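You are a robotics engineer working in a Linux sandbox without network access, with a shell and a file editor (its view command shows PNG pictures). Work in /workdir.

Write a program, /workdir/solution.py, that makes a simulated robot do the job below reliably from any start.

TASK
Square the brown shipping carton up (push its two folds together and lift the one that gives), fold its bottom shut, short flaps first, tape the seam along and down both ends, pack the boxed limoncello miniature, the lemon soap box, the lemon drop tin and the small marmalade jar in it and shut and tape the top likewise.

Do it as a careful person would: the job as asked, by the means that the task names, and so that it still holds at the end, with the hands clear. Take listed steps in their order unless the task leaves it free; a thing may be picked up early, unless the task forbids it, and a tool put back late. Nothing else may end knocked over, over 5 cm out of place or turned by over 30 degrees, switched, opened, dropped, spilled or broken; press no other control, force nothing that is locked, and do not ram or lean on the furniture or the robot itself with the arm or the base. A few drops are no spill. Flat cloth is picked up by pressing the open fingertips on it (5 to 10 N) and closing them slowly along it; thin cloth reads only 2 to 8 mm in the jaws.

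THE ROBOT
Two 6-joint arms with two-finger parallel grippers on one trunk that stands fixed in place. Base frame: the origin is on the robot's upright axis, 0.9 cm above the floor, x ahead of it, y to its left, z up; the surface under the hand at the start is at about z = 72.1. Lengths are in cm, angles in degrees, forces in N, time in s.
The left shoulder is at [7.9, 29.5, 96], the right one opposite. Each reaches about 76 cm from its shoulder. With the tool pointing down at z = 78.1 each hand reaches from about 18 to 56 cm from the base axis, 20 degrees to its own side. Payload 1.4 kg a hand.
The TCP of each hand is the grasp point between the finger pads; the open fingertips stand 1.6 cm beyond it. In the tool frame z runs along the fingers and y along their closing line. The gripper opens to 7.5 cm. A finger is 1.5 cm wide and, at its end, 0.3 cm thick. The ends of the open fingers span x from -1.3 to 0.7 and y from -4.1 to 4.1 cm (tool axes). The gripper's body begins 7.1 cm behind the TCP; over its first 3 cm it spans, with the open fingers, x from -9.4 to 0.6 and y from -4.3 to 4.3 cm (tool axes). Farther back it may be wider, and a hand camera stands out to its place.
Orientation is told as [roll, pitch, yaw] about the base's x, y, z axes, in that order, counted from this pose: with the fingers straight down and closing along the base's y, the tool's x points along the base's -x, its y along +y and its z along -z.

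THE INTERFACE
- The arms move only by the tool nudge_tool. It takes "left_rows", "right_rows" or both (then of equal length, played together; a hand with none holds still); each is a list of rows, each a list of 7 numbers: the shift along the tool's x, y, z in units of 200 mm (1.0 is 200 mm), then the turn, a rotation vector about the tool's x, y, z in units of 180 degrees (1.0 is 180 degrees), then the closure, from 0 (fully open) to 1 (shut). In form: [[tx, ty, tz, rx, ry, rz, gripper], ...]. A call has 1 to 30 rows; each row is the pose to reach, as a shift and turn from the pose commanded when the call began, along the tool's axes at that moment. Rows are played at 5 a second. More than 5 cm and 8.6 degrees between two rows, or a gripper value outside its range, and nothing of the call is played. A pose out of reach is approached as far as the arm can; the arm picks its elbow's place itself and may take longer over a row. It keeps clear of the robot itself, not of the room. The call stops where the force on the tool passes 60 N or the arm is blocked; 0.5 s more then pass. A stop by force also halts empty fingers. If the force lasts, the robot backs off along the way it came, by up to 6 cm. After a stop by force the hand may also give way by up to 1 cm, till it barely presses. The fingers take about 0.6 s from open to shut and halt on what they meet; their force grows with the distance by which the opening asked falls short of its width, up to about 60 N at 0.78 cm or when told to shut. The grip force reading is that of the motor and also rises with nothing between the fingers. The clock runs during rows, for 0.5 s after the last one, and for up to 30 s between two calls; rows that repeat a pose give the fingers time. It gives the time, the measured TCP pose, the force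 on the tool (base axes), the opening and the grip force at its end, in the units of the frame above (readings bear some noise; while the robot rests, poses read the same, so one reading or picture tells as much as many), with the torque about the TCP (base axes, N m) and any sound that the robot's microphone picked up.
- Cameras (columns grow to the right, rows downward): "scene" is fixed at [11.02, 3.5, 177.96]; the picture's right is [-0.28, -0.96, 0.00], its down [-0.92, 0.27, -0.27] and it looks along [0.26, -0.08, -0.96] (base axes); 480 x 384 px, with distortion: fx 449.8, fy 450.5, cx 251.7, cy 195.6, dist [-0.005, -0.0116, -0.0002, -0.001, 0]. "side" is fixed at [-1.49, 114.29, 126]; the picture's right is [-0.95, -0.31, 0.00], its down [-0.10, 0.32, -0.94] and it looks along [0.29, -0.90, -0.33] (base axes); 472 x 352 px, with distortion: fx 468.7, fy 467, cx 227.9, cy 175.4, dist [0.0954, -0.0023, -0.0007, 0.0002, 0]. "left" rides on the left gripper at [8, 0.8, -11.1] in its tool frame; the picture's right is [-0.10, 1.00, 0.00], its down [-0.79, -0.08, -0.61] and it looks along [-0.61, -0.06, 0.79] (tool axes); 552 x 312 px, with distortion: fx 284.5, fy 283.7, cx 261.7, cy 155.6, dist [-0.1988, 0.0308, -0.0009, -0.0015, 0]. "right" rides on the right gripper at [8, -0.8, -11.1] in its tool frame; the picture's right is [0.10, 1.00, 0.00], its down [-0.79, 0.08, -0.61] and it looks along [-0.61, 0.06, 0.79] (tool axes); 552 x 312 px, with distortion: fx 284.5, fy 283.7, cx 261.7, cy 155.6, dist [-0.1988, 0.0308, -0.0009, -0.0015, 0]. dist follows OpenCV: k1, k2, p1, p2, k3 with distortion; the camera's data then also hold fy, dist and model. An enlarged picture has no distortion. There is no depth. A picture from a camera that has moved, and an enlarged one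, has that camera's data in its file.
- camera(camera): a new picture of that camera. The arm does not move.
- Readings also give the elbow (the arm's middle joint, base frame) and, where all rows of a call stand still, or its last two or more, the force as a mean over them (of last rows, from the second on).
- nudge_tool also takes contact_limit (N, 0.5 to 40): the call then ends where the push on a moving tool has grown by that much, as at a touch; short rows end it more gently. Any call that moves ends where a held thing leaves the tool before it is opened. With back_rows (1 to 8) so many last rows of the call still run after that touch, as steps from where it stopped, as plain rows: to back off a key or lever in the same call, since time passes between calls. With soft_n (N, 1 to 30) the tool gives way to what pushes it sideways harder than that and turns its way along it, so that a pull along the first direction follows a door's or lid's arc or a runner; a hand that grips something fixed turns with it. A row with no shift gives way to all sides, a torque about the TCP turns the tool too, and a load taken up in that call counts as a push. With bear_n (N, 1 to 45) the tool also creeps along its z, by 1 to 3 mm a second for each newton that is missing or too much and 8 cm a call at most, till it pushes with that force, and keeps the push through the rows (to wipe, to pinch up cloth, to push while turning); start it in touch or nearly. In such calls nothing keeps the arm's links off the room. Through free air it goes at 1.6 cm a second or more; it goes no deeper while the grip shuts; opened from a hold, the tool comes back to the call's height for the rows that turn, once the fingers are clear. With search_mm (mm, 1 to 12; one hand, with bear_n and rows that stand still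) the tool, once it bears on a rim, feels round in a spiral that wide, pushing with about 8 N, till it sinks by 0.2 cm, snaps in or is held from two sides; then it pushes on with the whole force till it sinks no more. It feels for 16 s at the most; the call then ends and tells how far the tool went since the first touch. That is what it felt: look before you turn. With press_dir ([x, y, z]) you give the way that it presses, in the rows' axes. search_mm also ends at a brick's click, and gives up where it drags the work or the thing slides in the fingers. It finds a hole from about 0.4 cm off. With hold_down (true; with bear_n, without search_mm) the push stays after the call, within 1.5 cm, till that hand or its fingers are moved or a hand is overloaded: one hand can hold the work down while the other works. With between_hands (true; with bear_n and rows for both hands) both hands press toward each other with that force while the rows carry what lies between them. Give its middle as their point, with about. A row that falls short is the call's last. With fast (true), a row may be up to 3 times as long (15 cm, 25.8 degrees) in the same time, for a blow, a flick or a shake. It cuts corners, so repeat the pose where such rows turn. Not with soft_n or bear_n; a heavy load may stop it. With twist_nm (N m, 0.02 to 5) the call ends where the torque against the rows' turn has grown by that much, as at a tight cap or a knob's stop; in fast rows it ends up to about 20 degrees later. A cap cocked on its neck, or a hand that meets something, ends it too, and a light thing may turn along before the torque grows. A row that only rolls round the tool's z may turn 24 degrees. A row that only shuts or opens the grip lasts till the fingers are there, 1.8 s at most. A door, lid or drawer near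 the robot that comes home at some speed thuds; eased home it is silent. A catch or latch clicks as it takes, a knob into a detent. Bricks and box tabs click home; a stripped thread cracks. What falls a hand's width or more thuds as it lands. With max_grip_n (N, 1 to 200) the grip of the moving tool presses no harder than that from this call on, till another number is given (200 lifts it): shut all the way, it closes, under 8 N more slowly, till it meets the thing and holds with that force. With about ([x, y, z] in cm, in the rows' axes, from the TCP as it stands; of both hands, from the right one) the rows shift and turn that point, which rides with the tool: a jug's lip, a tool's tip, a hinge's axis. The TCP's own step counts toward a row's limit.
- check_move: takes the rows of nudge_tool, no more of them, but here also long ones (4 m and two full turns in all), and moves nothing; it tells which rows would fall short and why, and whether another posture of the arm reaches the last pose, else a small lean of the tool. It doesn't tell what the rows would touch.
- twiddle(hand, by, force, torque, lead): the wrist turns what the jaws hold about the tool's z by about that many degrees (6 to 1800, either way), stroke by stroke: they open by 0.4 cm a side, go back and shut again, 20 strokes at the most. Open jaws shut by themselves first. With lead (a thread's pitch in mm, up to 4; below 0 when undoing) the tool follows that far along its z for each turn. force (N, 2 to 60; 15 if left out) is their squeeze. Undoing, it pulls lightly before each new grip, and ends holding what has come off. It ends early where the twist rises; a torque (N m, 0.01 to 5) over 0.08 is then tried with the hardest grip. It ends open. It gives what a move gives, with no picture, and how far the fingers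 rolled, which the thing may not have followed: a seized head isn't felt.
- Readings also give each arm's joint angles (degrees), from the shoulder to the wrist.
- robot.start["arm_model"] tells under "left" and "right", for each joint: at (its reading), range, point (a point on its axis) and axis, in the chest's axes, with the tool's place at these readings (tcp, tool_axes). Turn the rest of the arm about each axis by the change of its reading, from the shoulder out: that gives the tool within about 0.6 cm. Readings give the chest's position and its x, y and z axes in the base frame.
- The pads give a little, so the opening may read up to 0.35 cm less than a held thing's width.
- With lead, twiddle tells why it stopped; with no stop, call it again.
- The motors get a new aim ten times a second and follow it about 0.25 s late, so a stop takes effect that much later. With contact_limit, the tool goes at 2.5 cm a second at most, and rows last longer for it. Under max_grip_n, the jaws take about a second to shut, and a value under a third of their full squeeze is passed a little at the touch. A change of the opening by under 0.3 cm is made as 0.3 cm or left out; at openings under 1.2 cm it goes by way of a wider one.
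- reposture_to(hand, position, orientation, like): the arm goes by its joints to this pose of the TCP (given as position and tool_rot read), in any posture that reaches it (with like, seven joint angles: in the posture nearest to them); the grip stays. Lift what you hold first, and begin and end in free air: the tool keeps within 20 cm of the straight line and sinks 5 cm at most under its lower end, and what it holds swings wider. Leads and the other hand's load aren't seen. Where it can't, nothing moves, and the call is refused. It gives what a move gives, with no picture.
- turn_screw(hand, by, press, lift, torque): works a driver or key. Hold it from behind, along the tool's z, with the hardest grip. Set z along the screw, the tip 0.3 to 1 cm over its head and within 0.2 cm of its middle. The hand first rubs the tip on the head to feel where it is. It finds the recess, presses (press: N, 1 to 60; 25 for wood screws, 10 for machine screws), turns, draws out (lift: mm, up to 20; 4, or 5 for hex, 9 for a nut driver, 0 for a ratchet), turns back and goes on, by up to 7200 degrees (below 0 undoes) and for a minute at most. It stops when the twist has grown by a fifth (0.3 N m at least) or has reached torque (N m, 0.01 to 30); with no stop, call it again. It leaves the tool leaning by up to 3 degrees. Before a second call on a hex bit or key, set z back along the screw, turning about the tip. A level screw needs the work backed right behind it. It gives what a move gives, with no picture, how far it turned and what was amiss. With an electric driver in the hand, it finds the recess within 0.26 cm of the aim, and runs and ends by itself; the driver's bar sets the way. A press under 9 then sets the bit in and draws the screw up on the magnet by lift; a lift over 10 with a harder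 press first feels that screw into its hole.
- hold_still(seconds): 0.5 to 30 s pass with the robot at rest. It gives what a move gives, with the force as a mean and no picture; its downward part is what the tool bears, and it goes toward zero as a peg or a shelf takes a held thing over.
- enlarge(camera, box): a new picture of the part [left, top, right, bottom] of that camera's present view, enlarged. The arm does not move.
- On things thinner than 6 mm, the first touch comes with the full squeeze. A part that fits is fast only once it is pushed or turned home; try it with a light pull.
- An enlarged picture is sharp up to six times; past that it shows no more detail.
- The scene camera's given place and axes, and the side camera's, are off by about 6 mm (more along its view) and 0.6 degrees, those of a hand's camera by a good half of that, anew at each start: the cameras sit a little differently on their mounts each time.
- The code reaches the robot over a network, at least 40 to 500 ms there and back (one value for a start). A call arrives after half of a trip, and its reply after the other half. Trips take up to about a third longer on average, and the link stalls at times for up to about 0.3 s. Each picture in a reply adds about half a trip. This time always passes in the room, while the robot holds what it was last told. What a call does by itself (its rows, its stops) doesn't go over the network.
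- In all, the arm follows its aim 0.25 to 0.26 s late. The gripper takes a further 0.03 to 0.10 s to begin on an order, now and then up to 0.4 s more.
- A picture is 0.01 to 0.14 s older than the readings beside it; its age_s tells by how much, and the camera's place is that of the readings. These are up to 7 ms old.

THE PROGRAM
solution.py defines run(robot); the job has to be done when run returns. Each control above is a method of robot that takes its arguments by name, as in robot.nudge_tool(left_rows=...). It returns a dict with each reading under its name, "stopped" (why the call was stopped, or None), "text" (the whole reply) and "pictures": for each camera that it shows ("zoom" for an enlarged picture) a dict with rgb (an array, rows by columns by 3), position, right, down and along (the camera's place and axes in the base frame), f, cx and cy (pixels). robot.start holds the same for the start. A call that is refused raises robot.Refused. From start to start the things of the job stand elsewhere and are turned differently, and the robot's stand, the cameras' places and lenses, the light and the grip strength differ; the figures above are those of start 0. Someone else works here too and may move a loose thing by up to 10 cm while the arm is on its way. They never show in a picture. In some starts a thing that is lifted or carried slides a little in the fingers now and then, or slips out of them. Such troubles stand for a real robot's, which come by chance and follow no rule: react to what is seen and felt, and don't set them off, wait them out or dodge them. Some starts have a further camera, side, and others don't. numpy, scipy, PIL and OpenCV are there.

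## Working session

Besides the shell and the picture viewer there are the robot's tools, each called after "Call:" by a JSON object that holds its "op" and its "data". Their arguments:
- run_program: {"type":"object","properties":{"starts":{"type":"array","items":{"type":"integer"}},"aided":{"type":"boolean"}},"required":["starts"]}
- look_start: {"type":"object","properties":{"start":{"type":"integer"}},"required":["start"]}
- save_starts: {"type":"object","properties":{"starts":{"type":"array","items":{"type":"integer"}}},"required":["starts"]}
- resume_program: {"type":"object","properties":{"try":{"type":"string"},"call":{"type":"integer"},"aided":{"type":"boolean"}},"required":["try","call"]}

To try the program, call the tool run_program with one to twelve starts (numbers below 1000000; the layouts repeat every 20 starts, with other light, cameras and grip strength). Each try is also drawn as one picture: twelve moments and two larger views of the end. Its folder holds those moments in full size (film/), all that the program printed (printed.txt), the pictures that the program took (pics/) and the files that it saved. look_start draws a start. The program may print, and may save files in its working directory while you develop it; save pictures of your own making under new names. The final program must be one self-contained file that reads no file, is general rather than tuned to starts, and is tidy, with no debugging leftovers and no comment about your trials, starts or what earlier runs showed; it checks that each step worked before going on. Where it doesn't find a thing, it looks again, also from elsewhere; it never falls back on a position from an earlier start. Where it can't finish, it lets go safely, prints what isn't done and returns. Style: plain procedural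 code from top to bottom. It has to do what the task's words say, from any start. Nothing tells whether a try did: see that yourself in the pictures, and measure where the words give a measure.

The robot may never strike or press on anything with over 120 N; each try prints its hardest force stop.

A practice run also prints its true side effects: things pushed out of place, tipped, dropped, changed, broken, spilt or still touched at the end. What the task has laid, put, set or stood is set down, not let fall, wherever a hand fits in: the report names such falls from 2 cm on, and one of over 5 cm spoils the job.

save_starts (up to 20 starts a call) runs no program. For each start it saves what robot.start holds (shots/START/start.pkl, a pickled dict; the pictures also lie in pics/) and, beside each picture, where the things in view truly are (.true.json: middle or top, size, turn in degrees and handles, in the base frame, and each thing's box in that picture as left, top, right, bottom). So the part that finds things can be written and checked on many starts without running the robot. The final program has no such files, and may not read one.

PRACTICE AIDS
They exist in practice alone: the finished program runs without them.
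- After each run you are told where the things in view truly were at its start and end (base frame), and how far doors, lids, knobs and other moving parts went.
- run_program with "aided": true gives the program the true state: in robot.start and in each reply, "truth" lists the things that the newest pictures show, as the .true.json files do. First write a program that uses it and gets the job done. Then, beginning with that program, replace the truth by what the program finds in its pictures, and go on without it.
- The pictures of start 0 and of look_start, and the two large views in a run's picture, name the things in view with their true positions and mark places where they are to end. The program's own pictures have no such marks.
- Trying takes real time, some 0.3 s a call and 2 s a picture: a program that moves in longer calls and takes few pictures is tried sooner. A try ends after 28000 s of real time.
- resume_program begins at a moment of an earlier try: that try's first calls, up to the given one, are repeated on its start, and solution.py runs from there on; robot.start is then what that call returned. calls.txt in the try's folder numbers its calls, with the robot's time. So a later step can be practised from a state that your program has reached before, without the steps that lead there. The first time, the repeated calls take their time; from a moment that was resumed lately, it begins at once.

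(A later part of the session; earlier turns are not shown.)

```bash
cd /workdir && sed -n '91,192p' src/handle.py; sed -n 1,28p src/plan.py; grep -h "held thing left" runs/1[012]*_start*/log.txt | grep -v "^   \[" | cut -c1-150; ls runs/121_start163 | grep -v sight; cat exp/all.py; cat tools/build.py
```

```text
def surroundings(states, handled=()):
    """Settings for the clearance of a path along which the carton goes through these states (pose, angle, folds)."""
    shapes = [panels(*state) for state in states]
    moving = {name: (np.array([shape[name][0] for shape in shapes]), half) for name, (_, half) in shapes[0].items()}
    still = [box for name, thing in S['things'].items() if name != 'carton' for box in thing]
    return {'boxes': still + [box for name, box in moving.items() if name not in handled], 'handled': [moving[name] for name in handled]}


def flap_grips(flap, bent=0.0):
    """Tool poses, in the carton's frame, that hold a flap by its faces, the way out from it and how they are liked."""
    F, half = panels(np.eye(4), S['angle'], {flap: S['folds'].get(flap, 0) + bent})[flap]
    out = vec(0, ENDS[flap[1]], 0)
    return [(F @ placed(out * (FLAP / 2 - 2.8) + (along * (half[0] - 2.5), 0, 0), rot(UP, slant) @ axes(-out, (side, 0, 0))), F[:3, :3] @ out,
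             -abs(along) - abs(slant) / 60) for along in np.linspace(-1, 1, 7) for slant in range(-80, 81, 10) for side in (1, -1)]


def carton_way(K, goal, lift):
    """Ten poses from one to the other. To be stood up, the carton is tipped about its far edge, carried as it hangs, and tipped on."""
    if K[2, :3] @ goal[2, :3] > 0.9:
        return [K] + [shifted(between(K, goal, t), lift * UP) for t in np.linspace(0, 1, 8)] + [goal]
    edge = -np.round(goal[2, :3]) * (HEIGHT / 2 + FLAP * (goal[2, 1] < 0)) - np.round(K[2, :3]) * WIDTH / 2
    swung = pose(R=rot(UP, heading(goal[:3, 0]) - heading(K[:3, 0]))) @ K
    way = []
    for k, (slide, rise) in enumerate(zip((0, 0, 0, 0, 0.15, 0.5, 0.85, 1, 1, 1), (0, 0, 0, 0, 2.5, 3, 2.5, 1.5, 0.3, 0))):
        R = between(K, swung, slide)[:3, :3] @ swung[:3, :3].T @ between(swung, goal, k / 9)[:3, :3]
        way.append(shifted(resting(placed((1 - slide) * at(K, edge) + slide * at(goal, edge), R, edge), S['angle']), rise * UP))
    return way


def plan_carry(K, goal, flaps, opening):
    """The best way to take the carton from one pose to another: merit, hand, its path, and the first and last step with shut jaws."""
    tipping, empty = K[2, :3] @ goal[2, :3] < 0.9, all(name in S['poses'] for name in GOODS)
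    way = carton_way(K, goal, 3.5 if empty else 1.6)
    scene = surroundings([(T, S['angle'], S['folds']) for T in [K] + way + [goal]])
    G, out, liking = (np.array(part) for part in zip(*(hold for flap in flaps for hold in flap_grips(flap))))
    liking -= np.repeat([1.5 * empty * (wall in SHORT) for wall, _ in flaps], len(G) // len(flaps))
    hanging = np.array([hold[0] for flap in flaps for hold in flap_grips(flap, -DROOP * (empty and not tipping))])
    exact = np.array(way) @ np.stack([G] + [hanging] * 8 + [G], 1)
    loose = [(a, b) for a in range(4 if abs(K[2, 1]) < 0.5 else 1) for b in (8, 9)] if tipping else [(0, 9)]
    paths = []
    for first, last in loose:
        R = exact[:, np.clip(np.arange(10), first, last), :3, :3]
        held = pose(exact[..., :3, 3] - exact[..., :3, 2] + R[..., 2], R)[:, [0, *range(10), 9]]
        held[:, 0, :3, 3] += 5 * out @ K[:3, :3].T
        held[:, -1, :3, 3] += 4.5 * out @ goal[:3, :3].T
        paths.append(held)
    paths, bonus = np.concatenate(paths), np.concatenate([liking - 0.2 * first - 0.4 * (9 - last) for first, last in loose])
    picks = {hand: choose(hand, paths, bonus, 2, opening=opening, partner=False, **scene) for hand in HANDS}
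    hand = max(HANDS, key=lambda h: picks[h][1])
    k, merit = picks[hand]
    return merit, hand, list(paths[k]), *loose[k // len(G)]


def carry_carton(goals, flaps):
    """A hand takes the carton by one of these flaps and sets it down in one of these poses."""
    K, opening = S['carton'], 6.5
    plans = [(*plan_carry(K, resting(goal, S['angle']), flaps, opening), resting(goal, S['angle'])) for goal in goals]
    merit, hand, path, first, last, goal = max(plans, key=lambda plan: plan[0])
    S['did'] = 'carry %s %.1f %d-%d to %s' % (hand[0], merit, first, last, fm([*goal[:2, 3], heading(goal[:3, 0])], 0))  #dev
    park(other(hand))
    travel(hand, path[0], opening)
    if K[2, :3] @ goal[2, :3] < 0.9:
        S['outcomes'] = [(goal, S['angle']), (K, S['angle'])]
    move(speed=6, **{hand: path[1:first + 2]})
    grip(wait=5, **{hand: 0})
    if gap(hand) > 0.1:
        follow(8, **{hand: path[first + 2:10] + path[9:last + 2]})
        release(hand, opening, path[-2:])
        note_carton(goal, S['angle'])
    else:
        S['did'] += ' MISSED'  #dev
        release(hand, opening, [eased(hand, shifted(path[first + 1], 5 * UP))])
    see_carton(angle_spread=4)


def slide_carton(goal):
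    """Fingertips clasp the end walls of the standing carton and slide it."""
    K, steps = S['carton'], (0, 0, 0.25, 0.5, 0.75, 1, 1)
    way = [between(K, goal, t) for t in steps]
    turns = slanted(range(0, 360, 15), range(20, 69, 8), range(0, 360, 15))
    paths = {hand: placed([at(T, (-SIDE[hand] * (LENGTH / 2 + 3 * (k in (0, 6))), 0, 0)) + 1.5 * UP for k, T in enumerate(way)],
                          gripping(turns, SIDE[hand] * way[3][:3, 0])) for hand in HANDS}
    paths = choose_pair(paths, dict.fromkeys(HANDS, 0), opening=0.1, touching=True, **surroundings([(T, S['angle'], S['folds']) for T in way]))
    for hand in HANDS:
        travel(hand, paths[hand][0], 0.1)
    clasp = {hand: [pressing(hand, T, (7 * SIDE[hand] * C[:3, 0], TIP)) for T, C in zip(paths[hand], way)] for hand in HANDS}
    move(speed=4, **{hand: [paths[hand][1], *clasp[hand][1:-1], *paths[hand][-2:]] for hand in HANDS})
    note_carton(goal, S['angle'])
    see_carton()


def shift_carton(end, place, leeway=1.0):
    """Takes the standing carton to a place, by an upright flap if there is one."""
    flaps = [(wall, end) for wall in WALLS if S['folds'].get((wall, end), 0) < 38]
    for attempt in range(3):
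        if np.linalg.norm((carton_place() - place) / (2, 2, 5)) < leeway + attempt:
            return
        if flaps:
            carry_carton([standing(end, place)], flaps)
        else:
            slide_carton(standing(end, place))

# ---------------------------------------------------------------- the carton's shape

LENGTH, WIDTH, HEIGHT, BOARD, FLAP = 22.0, 15.0, 10.1, 0.35, 7.55
WALLS = ('front', 'right', 'back', 'left')
ENDS = {'bottom': -1, 'top': 1}


def panels(K, angle=90.0, folds=None):
    """Boxes (pose, half sizes) of walls and flaps. K is the carton's middle: x along the long walls, y to its top."""
    half = WIDTH / 2 * vec(math.cos(math.radians(angle)), 0, math.sin(math.radians(angle)))
    corners = [vec(x * LENGTH / 2, 0, 0) + s * half for x, s in ((-1, -1), (1, -1), (1, 1), (-1, 1))]
    boxes = {}
    for i, wall in enumerate(WALLS):
        a, b = corners[i], corners[(i + 1) % 4]
        span, height = np.linalg.norm(b - a) / 2, HEIGHT / 2 - BOARD * (i % 2)
        W = K @ pose((a + b) / 2, axes(np.cross(b - a, (0, 1, 0)), b - a)) @ pose((0, 0, -BOARD / 2))
        boxes[wall] = (W, vec(span, height, BOARD / 2))
        for end, s in ENDS.items():
            hinge = W @ pose((0, s * height, 0), rot((s, 0, 0), (folds or {}).get((wall, end), 0.0)))
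            boxes[wall, end] = (hinge @ pose((0, s * FLAP / 2, 0)), vec(span - BOARD, FLAP / 2, BOARD / 2))
    return boxes


# ---------------------------------------------------------------- keeping clear

def other(hand):
    return HANDS[hand == 'left']

   grip 5.26/5 at l (-1.21 -0.04 0.97)(1 -1 3)    [726] stopped in row 12 (left hand): the held thing left the tool; the commanded pose is now the mea
   grip 5.56/9 at r (0.51 -0.14 0.70)(-4 -2 1)    [714] stopped in row 6 (right hand): the held thing left the tool; the commanded pose is now the mea
   grip 5.64/11 at r (-0.27 0.14 1.20)(-0 -0 1)    [770] heard: thud | stopped in row 12 (right hand): the held thing left the tool; the commanded pos
   grip 5.20/3 at l (-0.69 -0.24 1.55)(-0 1 1)    [753] stopped in row 18 (left hand): the held thing left the tool; the commanded pose is now the mea
   grip 4.83/8 at r (-0.97 -0.32 0.99)(1 2 1)    [809] stopped in row 5 (right hand): the held thing left the tool; the commanded pose is now the meas
   grip 4.45/6 at l (-0.45 -1.79 2.73)(1 0 23)    [587] stopped in row 5 (left hand): the held thing left the tool; the commanded pose is now the meas
   grip 4.89/16 at l (-0.96 -0.01 1.12)(2 0 0)    [660] stopped in row 9 (left hand): the held thing left the tool; the commanded pose is now the meas
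   grip 5.15/4 at r (-0.88 -0.21 0.84)(-1 -1 2)    [665] stopped in row 6 (right hand): the held thing left the tool; the commanded pose is now the me
   grip 5.83/8 at l (-0.02 0.06 0.09)(1 -0 0)    [786] stopped in row 10 (left hand): the held thing left the tool; the commanded pose is now the meas
   grip 5.55/9 at r (0.27 0.78 1.30)(1 3 1)    [708] stopped in row 1 (right hand): the held thing left the tool; the commanded pose is now the measur
   grip 5.67/15 at r (0.16 -0.22 0.79)(2 1 1)    [676] heard: thud | stopped in row 30 (right hand): the held thing left the tool; the commanded pose 
   grip 3.84/9 at l (0.38 -0.07 0.97)(3 -1 1)    [569] stopped in row 6 (left hand): the held thing left the tool; the commanded pose is now the measu
   grip 4.98/10 at l (-0.32 -0.19 0.75)(-1 0 0)    [641] stopped in row 6 (left hand): the held thing left the tool; the commanded pose is now the mea
   grip 4.94/7 at l (-0.34 -0.19 0.50)(-4 1 -0)    [662] stopped in row 4 (left hand): the held thing left the tool; the commanded pose is now the mea
   grip 3.81/10 at r (0.23 -0.15 1.12)(1 0 2)    [872] stopped in row 4 (right hand): the held thing left the tool; the commanded pose is now the meas
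calls.txt
ck_1.pkl
ck_2.pkl
ck_3.pkl
ck_4.pkl
ck_5.pkl
close_0386.pkl
close_0403.pkl
close_0560.pkl
close_0586.pkl
close_0615.pkl
close_0639.pkl
close_0667.pkl
close_0685.pkl
close_0707.pkl
film
film.png
leg_0468.png
leg_0472.png
log.pkl
log.txt
pics
printed.txt
solution.py
#use base plan see spot find survey square handle tape close pack main dev
whole_job = run
SEE_LEGS = True
def run(robot):
    import sys, contextlib
    with open('log.txt', 'w', buffering=1) as f, contextlib.redirect_stdout(f):
        try: whole_job(robot)
        except Exception as e: print('CRASH', repr(e), whence(e))
    lines = open('log.txt').read().split('\n')
    print('\n'.join(l[:150] for l in lines if l.startswith(('Trouble', 'CRASH', 'Not done', 'The carton'))))
"""build.py exp/x.py [checkpoint.pkl]: solution.py = library + experiment;  build.py final"""
import sys,base64,zlib,re,ast,builtins,collections,pickle,symtable
def slim(f):
    s,t,n=pickle.load(open('/workdir/runs/'+f+'.pkl','rb')); s['reading']={'clock':s['reading']['clock']}; print(f,'call',n); return pickle.dumps((s,t,n))
def lint(code,unused=False):
    tree=ast.parse(code); names=[]
    for n in tree.body:
        if isinstance(n,(ast.FunctionDef,ast.ClassDef)): names.append(n.name)
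        elif isinstance(n,ast.Assign): names+=[x.id for t in n.targets for x in ast.walk(t) if isinstance(x,ast.Name) and isinstance(x.ctx,ast.Store)]
        elif isinstance(n,(ast.Import,ast.ImportFrom)): names+=[a.asname or a.name for a in n.names]
    dup=[k for k,c in collections.Counter(names).items() if c>1 and k!='run']
    used=set()
    def walk(t):
        used.update(s.get_name() for s in t.get_symbols() if s.is_global() and s.is_referenced() and (t.get_type()!='module' or s.get_name() in names))
        for c in t.get_children(): walk(c)
    walk(symtable.symtable(code,'s','exec'))
    missing=[u for u in used if u not in names and not hasattr(builtins,u)]
    if dup or missing: print('!! DUPLICATE',dup,'MISSING',missing)
    if unused and set(names)-used-{'run'}: print('unused',set(names)-used-{'run'})
if sys.argv[1]=='final':
    parts='base plan see spot find survey square handle tape close pack main'.split()
    out='\n\n\n'.join(open(f'/workdir/src/{p}.py').read().strip('\n') for p in parts)+'\n'
    out=''.join(l for l in out.splitlines(True) if not l.rstrip().endswith('#dev'))
    lint(out,True)
else:
    exp=open(sys.argv[1]).read()
    m=re.match(r'#use (.*)',exp)
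    out=''.join(open(f'/workdir/src/{p}.py').read()+'\n' for p in m.group(1).split())
    out+='STATE = %r\n'%[base64.b64encode(zlib.compress(slim(f))).decode() for f in sys.argv[2:]]+exp
    lint(out)
open('/workdir/solution.py','w').write(out)
```

```bash
cd /workdir && sed -n '1,135p' src/base.py | grep -v "^$" | head -120; sed -n '/^def pressing/,$p' src/base.py | grep -v "^$"
```

```text
import itertools
import math
import cv2
import numpy as np
from scipy import ndimage, optimize
from scipy.spatial.transform import Rotation
HANDS = ('left', 'right')
SIDE = {'left': 1.0, 'right': -1.0}
FEET = {hand: np.array([6, 30 * SIDE[hand], 96]) for hand in HANDS}
UP = np.array([0.0, 0.0, 1.0])
FINGERS_DOWN = np.diag([-1.0, 1.0, -1.0])
FULL_GAP, BENCH_HEIGHT = 7.5, 72.6
S = {}
class Failed(Exception):
    """A step could not be done."""
class Slipped(Failed):
    """What a hand held has left it."""
# ---------------------------------------------------------------- poses
def vec(*a):
    return np.array(a, float)
def unit(v):
    v = np.asarray(v, float)
    return v / (np.linalg.norm(v) + 1e-12)
def rot(axis, degrees):
    return cv2.Rodrigues(unit(axis) * math.radians(degrees))[0]
def rotvec(R):
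    return np.degrees(Rotation.from_matrix(R).as_rotvec())
def from_rotvec(v):
    return cv2.Rodrigues(np.radians(np.asarray(v, float)))[0]
def pose(p=(0, 0, 0), R=np.eye(3)):
    """A 4 x 4 pose, or a stack of them."""
    T = np.zeros(np.broadcast_shapes(np.shape(p)[:-1], np.shape(R)[:-2]) + (4, 4))
    T[..., :3, :3], T[..., :3, 3], T[..., 3, 3] = R, p, 1
    return T
def inv(T):
    return pose(-T[:3, :3].T @ T[:3, 3], T[:3, :3].T)
def at(T, p):
    return np.asarray(p, float) @ T[:3, :3].T + T[:3, 3]
def shifted(T, d):
    return pose(T[:3, 3] + d, T[:3, :3])
def turned(T, point, axis, degrees):
    R = rot(axis, degrees)
    return pose(point + R @ (T[:3, 3] - point), R @ T[:3, :3])
def axes(z, x):
    """Rotation whose z is given and whose x is as near as possible to the given one."""
    z = unit(z)
    x = unit(np.asarray(x, float) - z * np.dot(x, z))
    return np.column_stack([x, np.cross(z, x), z])
def down(yaw=0.0):
    return rot(UP, yaw) @ FINGERS_DOWN
def heading(v):
    return math.degrees(math.atan2(v[1], v[0]))
def toward(degrees):
    return vec(math.cos(math.radians(degrees)), math.sin(math.radians(degrees)), 0)
def wrap(a, period=360.0):
    return (a + period / 2) % period - period / 2
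def between(A, B, t):
    return pose(A[:3, 3] * (1 - t) + B[:3, 3] * t, A[:3, :3] @ from_rotvec(t * rotvec(A[:3, :3].T @ B[:3, :3])))
def apart(A, B):
    return np.linalg.norm(A[:3, 3] - B[:3, 3]), np.linalg.norm(rotvec(A[:3, :3].T @ B[:3, :3]))
# ---------------------------------------------------------------- the arms
JOINT_RANGE = np.array([[-148, 173], [-88, 118], [24, 175], [-88, 88], [2, 178], [-118, 118]], float)
UPPER_ARM, FOREARM, ELBOW_OFFSET, WRIST_LINK = 26.4, 25.22, 13.76, 7.4
JOINT_STIFFNESS = vec(80, 80, 80, 10, 10, 10)
MOST_LAG, MOST_GIVE = vec(4, 4, 4, 12, 12, 8), 32
TIP = vec(0.5, 0, 1.6)
SAG = vec(0, 0.8, 0.6, 4.8, 4.4, 0)
WRIST_IN_TOOL = vec(-4.4, 0, -16.63)
def solve_arm(hand, T):
    """Joint angles, the least room to a joint's end (degrees) and points of the arm, for one tool pose or many."""
    side, foot = SIDE[hand], FEET[hand] + S['shifts'][hand]
    x, y, z = T[..., :3, 0], T[..., :3, 1], T[..., :3, 2]
    wrist = T[..., :3, 3] + T[..., :3, :3] @ WRIST_IN_TOOL
    azimuth = np.arctan2(wrist[..., 1] - foot[1], wrist[..., 0] - foot[0])
    out = np.stack([np.cos(azimuth), np.sin(azimuth), 0 * azimuth], -1)
    across = np.stack([-out[..., 1], out[..., 0], out[..., 2]], -1)
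    def way(angle):
        return out * np.sin(angle)[..., None] + UP * np.cos(angle)[..., None]
    lean = np.arcsin(np.clip((z * across).sum(-1), -1, 1))
    pitch = np.arctan2((z * out).sum(-1), z[..., 2]) % (2 * math.pi)
    shoulder = foot + 2 * out
    bend = wrist - WRIST_LINK * way(pitch)
    r, h = ((bend - shoulder) * out).sum(-1), bend[..., 2] - foot[2]
    span = np.hypot(r, h)
    knee = np.arccos(np.clip((span ** 2 - UPPER_ARM ** 2 - FOREARM ** 2) / (2 * UPPER_ARM * FOREARM), -1, 1))
    lift = np.arctan2(r, h) - np.arctan2(FOREARM * np.sin(knee), UPPER_ARM + FOREARM * np.cos(knee))
    back = way(pitch + math.pi / 2)
def pressing(hand, T, *pushes):
    return utmost(hand, T, *pushes)[0]
def note(reply):
    """Keeps the readings of a reply."""
    if 'left_position' in reply:
        S['reading'] = reply
    S['heard'] = S.get('heard', '') + str(reply.get('heard') or '')
    return reply
def read_pose(hand):
    r = S['reading']
    turn = Rotation.from_euler('xyz', r[hand + '_tool_rot'], degrees=True).as_matrix()
    return pose(r[hand + '_position'], turn @ FINGERS_DOWN)
def measured(hand):
    return corrected(hand, read_pose(hand))
def gap(hand):
    return S['reading'][hand + '_finger_gap']
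def grip_force(hand):
    return S['reading'][hand + '_finger_force']
def falls_short(reply):
    return 'short by' in reply['text']
def take_bearings(hand):
    """Makes the pose that a hand is in its commanded pose."""
    S['aim'][hand], S['sent'][hand] = measured(hand), read_pose(hand)
    try:
        note(S['robot'].reposture_to(hand=hand, position=S['reading'][hand + '_position'], orientation=S['reading'][hand + '_tool_rot']))
    except S['robot'].Refused as refusal:
        print('The', hand, 'arm stays as it is:', refusal)
def load_missing(hand):
    return S['held'][hand] is not None and min(gap(hand), grip_force(hand)) < 1.2
def check_loads():
    """A thing that has only settled in the fingers is gripped again after a moment; otherwise it has slipped out."""
    for hand in filter(load_missing, HANDS):
        note(S['robot'].hold_still(seconds=1.5))
        if load_missing(hand):
            S['held'][hand], S['lost at'] = None, measured(hand)
            raise Slipped('a thing slipped out of the %s hand' % hand)
def play(paths, gaps=None, **options):
    """Plays tool poses (base frame, five a second)."""
    count = max(len(p) for p in paths.values())
    gaps = {hand: (gaps or {}).get(hand, S['gap'][hand]) for hand in paths}
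    paths = {hand: within_reach(hand, path)[np.minimum(np.arange(count), len(path) - 1)] for hand, path in paths.items()}
    for first in range(0, count, 30):
        aims, rows = {hand: path[first:first + 30] for hand, path in paths.items()}, {}
        for hand, aim in aims.items():
            steps = inv(S['sent'][hand]) @ as_read(hand, aim)
            closure = np.full(len(aim), np.clip(1 - gaps[hand] / FULL_GAP, 0, 1))
            rows[hand + '_rows'] = np.column_stack([steps[:, :3, 3] / 20, rotvec(steps[:, :3, :3]) / 180, closure]).tolist()
        if arms_apart(*(aims.get(hand, S['aim'][hand]) for hand in HANDS)).min() < 8 and falls_short(S['robot'].check_move(**rows)):
            raise Failed('the arms would meet')
        for hand, aim in aims.items():
            S['aim'][hand], S['sent'][hand], S['gap'][hand] = aim[-1], as_read(hand, aim[-1]), gaps[hand]
        reply = note(S['robot'].nudge_tool(**rows, **options))
        if reply['stopped'] or falls_short(reply):
            for hand in paths:
                S['aim'][hand], S['sent'][hand] = measured(hand), read_pose(hand)
                if not reply['stopped']:
                    take_bearings(hand)
            if "robot's body" in reply['text'] and S['leeway'] < 2.5:
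                S['leeway'] += 0.5
            elif 'left the tool' not in reply['text']:
                raise Failed('a hand met something')
            check_loads()
            done = first + min(np.linalg.norm(aim - S['aim'][hand], axis=(1, 2)).argmin() for hand, aim in aims.items())
            return move(wait=2, **{hand: list(path[done:]) for hand, path in paths.items()})
        check_loads()
def move(speed=15.0, turn_speed=40.0, gaps=None, wait=0, options=None, **goals):
    """Takes one hand or both together along straight lines through the given poses."""
    goals = {hand: g if isinstance(g, list) else [g] for hand, g in goals.items()}
    paths = {hand: [] for hand in goals}
    last = {hand: S['aim'][hand] for hand in goals}
    for k in range(max(len(g) for g in goals.values())):
        ends = {hand: g[min(k, len(g) - 1)] for hand, g in goals.items()}
        lengths = [apart(last[hand], ends[hand]) for hand in goals]
        n = max(1, *(math.ceil(max(d * 5 / speed, a * 5 / turn_speed) - 1e-6) for d, a in lengths))
        for hand in goals:
            paths[hand] += [between(last[hand], ends[hand], (i + 1) / n) for i in range(n)]
        last = ends
    for hand in goals:
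        paths[hand] += [last[hand]] * wait
    play(paths, gaps, **(options or {}))
def follow(speed=6.0, hindrance=99.0, **paths):
    """Goes through the poses one by one, aiming ahead by what the soft joints last fell short; gives up if a hand stays so far above."""
    lag = {hand: np.zeros(6) for hand in paths}
    for step in zip(*paths.values()):
        move(speed, **{hand: within_range(hand, solve_arm(hand, T)[0] + lag[hand]) for hand, T in zip(paths, step)})
        for hand, T in zip(paths, step):
            lag[hand] = np.clip(solve_arm(hand, S['aim'][hand])[0] - solve_arm(hand, measured(hand))[0], -MOST_LAG, MOST_LAG)
            if measured(hand)[2, 3] > T[2, 3] + hindrance:
                return False
    return True
def grip(wait=3, options=None, **gaps):
    play({hand: [S['aim'][hand]] * wait for hand in gaps}, gaps, **(options or {}))
def release(hand, opening, way_out):
    """Lets the arm go slack, so that it won't jump, then opens the jaws and draws the hand away."""
    move(speed=6, **{hand: between(S['aim'][hand], measured(hand), 0.8)})
    S['held'][hand] = None
    grip(**{hand: min(opening, FULL_GAP)})
    move(speed=8, options={'max_grip_n': 200}, **{hand: list(way_out)})
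def begin(robot):
    S.clear()
    S['robot'] = robot
    note(robot.start)
    S['offsets'], S['shifts'] = dict.fromkeys(HANDS, np.zeros(6)), dict.fromkeys(HANDS, np.zeros(3))
    S['mounts'] = {camera: np.eye(4) for camera in HANDS + ('scene',)}
    S['sent'] = {hand: read_pose(hand) for hand in HANDS}
    S['aim'] = {hand: measured(hand) for hand in HANDS}
    S['gap'] = {hand: FULL_GAP for hand in HANDS}
    S['held'] = {hand: None for hand in HANDS}
    S.update(things={}, poses={}, sizes={}, looks={}, folds={}, table=BENCH_HEIGHT, taped=None, slippery=False, leeway=1.6)
```

```bash
cd /workdir && sed -n '29,128p' src/plan.py | grep -v "^$"; cat exp/early.py; sed -n '/^def dev_begin/,/^def [a-z]*(.*):$/p' src/dev.py | head -50
```

```text
def clearance(hand, T, opening=None, boxes=None, touching=False, partner=True, handled=()):
    """Room to the joints' ends and distance to all that is known, for a stack of tool poses; fingers may meet handled boxes."""
    room, middles, radii = arm_balls(hand, T, S['gap'][hand] if opening is None else opening, S['held'][hand])
    if boxes is None:
        boxes = [box for thing in S['things'].values() for box in thing]
    middles = np.moveaxis(np.ascontiguousarray(np.moveaxis(middles, -1, 0), np.float32), 0, -1)
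    free = middles[..., 2] - float(S['table'])
    for box in boxes:
        free = np.minimum(free, box_distance(middles, box))
    if touching:
        free[..., :PALM] = (free[..., :PALM] - radii[:PALM]) * np.repeat(8 / (1.8 - FINGER[:, 1]), 2) + radii[:PALM]
        free[..., :2] = 9
    for box in handled:
        free[..., PALM:] = np.minimum(free[..., PALM:], box_distance(middles[..., PALM:, :], box) + 1)
    free = np.minimum(free, box_distance(middles, PLATE) - S['leeway'] - max(float(S['shifts'][hand][0]), 0))
    for place in FEET.values():
        foot = box_distance(middles[..., :-len(ARM_RADII), :], (pose(place - 4 * UP), vec(6, 6, 8)))
        free[..., :-len(ARM_RADII)] = np.minimum(free[..., :-len(ARM_RADII)], foot - 1.5)
    if partner is not False:
        mate = other(hand)
        _, theirs, sizes = arm_balls(mate, measured(mate) if partner is True else partner, S['gap'][mate], S['held'][mate])
        free = np.minimum(free, (ball_distances(middles, np.float32(theirs)) - sizes).min(-1) - 3)
    return room, (free - radii).min(-1)
def joint_line(hand, a, b, step=3.5, turn_step=8.0):
    """Tool poses along a straight line between two sets of joint angles."""
    T = tool_pose(hand, np.linspace(a, b, 13))
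    shift = np.linalg.norm(np.diff(T[:, :3, 3], axis=0), axis=1).max()
    turn = np.linalg.norm(rotvec(T[1:, :3, :3] @ np.swapaxes(T[:-1, :3, :3], 1, 2)), axis=1).max()
    return tool_pose(hand, np.linspace(a, b, 2 + int(12 * max(shift / step, turn / turn_step)))[1:])
def route(hand, start, goal, margin):
    """Tool poses of a clear way between two poses, by up to two stations."""
    ends = np.array([start, goal])
    a, b = solve_arm(hand, ends)[0]
    end_room = clearance(hand, ends)[1] - 0.3
    def clear(p, q):
        T = joint_line(hand, p, q, 2.0, 5.0)
        away = np.linalg.norm(T[:, None, :3, 3] - ends[:, :3, 3], axis=-1)
        return (clearance(hand, T)[1] >= np.minimum(margin, (end_room + 0.2 * away).min(1))).all()
    def length(*way):
        return sum(np.linalg.norm((p - q) * vec(1, 1, 0.7, 0.4, 0.4, 0.25), axis=-1) for p, q in zip(way, way[1:]))
    way = [a, b]
    if not clear(a, b):
        dice = np.random.default_rng(0)
        stations = a + (b - a) * dice.random((900, 1)) + dice.normal(size=(900, 6)) * dice.uniform(4, 35, (900, 1))
        stations = np.clip(stations, JOINT_RANGE[:, 0] + vec(5, 5, 30, 5, 8, 5), JOINT_RANGE[:, 1] - 8)
        T = tool_pose(hand, stations)
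        stations = stations[(clearance(hand, T)[1] > margin) & (np.abs(solve_arm(hand, T)[0] - stations).max(1) < 1)]
        firsts, lasts = [], []
        for q in stations[np.argsort(length(a, stations, b))]:
            first, last = clear(a, q), clear(q, b)
            ways = [[a, q, b]] if first and last else [[a, q, p, b] for p in lasts[:5] if first] + [[a, p, q, b] for p in firsts[:5] if last]
            way = next((w for w in ways if len(w) == 3 or clear(w[1], w[2])), None)
            if way:
                break
            firsts, lasts = firsts + [q] * int(first), lasts + [q] * int(last)
        else:
            if margin < 1:
                raise Failed('no clear way for the %s hand' % hand)
            return route(hand, start, goal, margin - 1.5)
    return [T for p, q in zip(way, way[1:]) for T in joint_line(hand, p, q)]
def way_out(hand, margin):
    """Tool poses that lead a hand off the nearest things by the steepest way, till it is so far from them."""
    way, dice = [S['aim'][hand]], np.random.default_rng(0)
    while (now := clearance(hand, way[-1])[1]) < margin:
        steps = dice.normal(size=(300, 6))
        T = within_range(hand, solve_arm(hand, way[-1])[0] + steps / np.linalg.norm(steps, axis=1, keepdims=True) * vec(2, 2, 2.5, 3.5, 3.5, 4))
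        room, free = clearance(hand, T)
        k = np.argmax(free * (room > 3))
        if room[k] <= 3 or free[k] < now + 0.2:
            break
        way.append(T[k])
    return way
def travel(hand, goal, opening=None, margin=3.0):
    """Takes a hand through free air to a pose."""
    room, free = clearance(hand, goal, opening)
    if room < -15 or free < -1.5:
        raise Failed('the %s hand cannot reach where it should go' % hand)
    before = S['gap'][hand]
    S['gap'][hand] = max(before, opening or 0)
    way = route(hand, S['aim'][hand], goal, margin) + [goal]
    if S['held'][hand] is None:
        S['gap'][hand] = before if opening is None else opening
        play({hand: way})
    else:
        move(speed=10, turn_speed=24, **{hand: way})
def slanted(azimuths, leans, rolls):
#use base plan see spot find survey square handle tape close pack main dev
whole_job = run; STEPS = STEPS[:2]; BY_EDGE = True
SEE_LEGS = True
def run(robot):
    import sys, contextlib
    with open('log.txt', 'w', buffering=1) as f, contextlib.redirect_stdout(f):
        try: whole_job(robot)
        except Exception as e: print('CRASH', repr(e), whence(e))
    lines = open('log.txt').read().split('\n')
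    print('\n'.join(l[:150] for l in lines if l.startswith(('Trouble', 'CRASH', 'Not done', 'The carton'))))
def dev_begin(robot, state=None):
    spy = Spy(robot)
    if state and robot.start['clock'] > 0:
        import base64, zlib
        s, t, n = min((pickle.loads(zlib.decompress(base64.b64decode(x))) for x in state), key=lambda c: abs(c[0]['reading']['clock'] - robot.start['clock']))
        S.clear(); S.update(s); TRUTH.update(t); spy.n = n; S['robot'] = spy; S.setdefault('taped', None); S.setdefault('shifts', dict.fromkeys(HANDS, np.zeros(3))); S.setdefault('slippery', False); S.setdefault('leeway', 1.6); S.setdefault('looks', {})
        note(robot.start)
    else:
        begin(spy)
        S['cams'] = {k: dict({a: b for a, b in p.items() if a != 'rgb'}, shape=p['rgb'].shape[:2]) for k, p in robot.start['pictures'].items()}
    S['verbose'] = 1; S['legs'] = SEE_LEGS
    return spy


def carton0():
    t = TRUTH['carton']
    return pose([t['centre'][0], t['centre'][1], t['foot_top_z'][0]], rot(UP, t['yaw']))


def tip(p, R, off=(0, 0, 1.6)):
```

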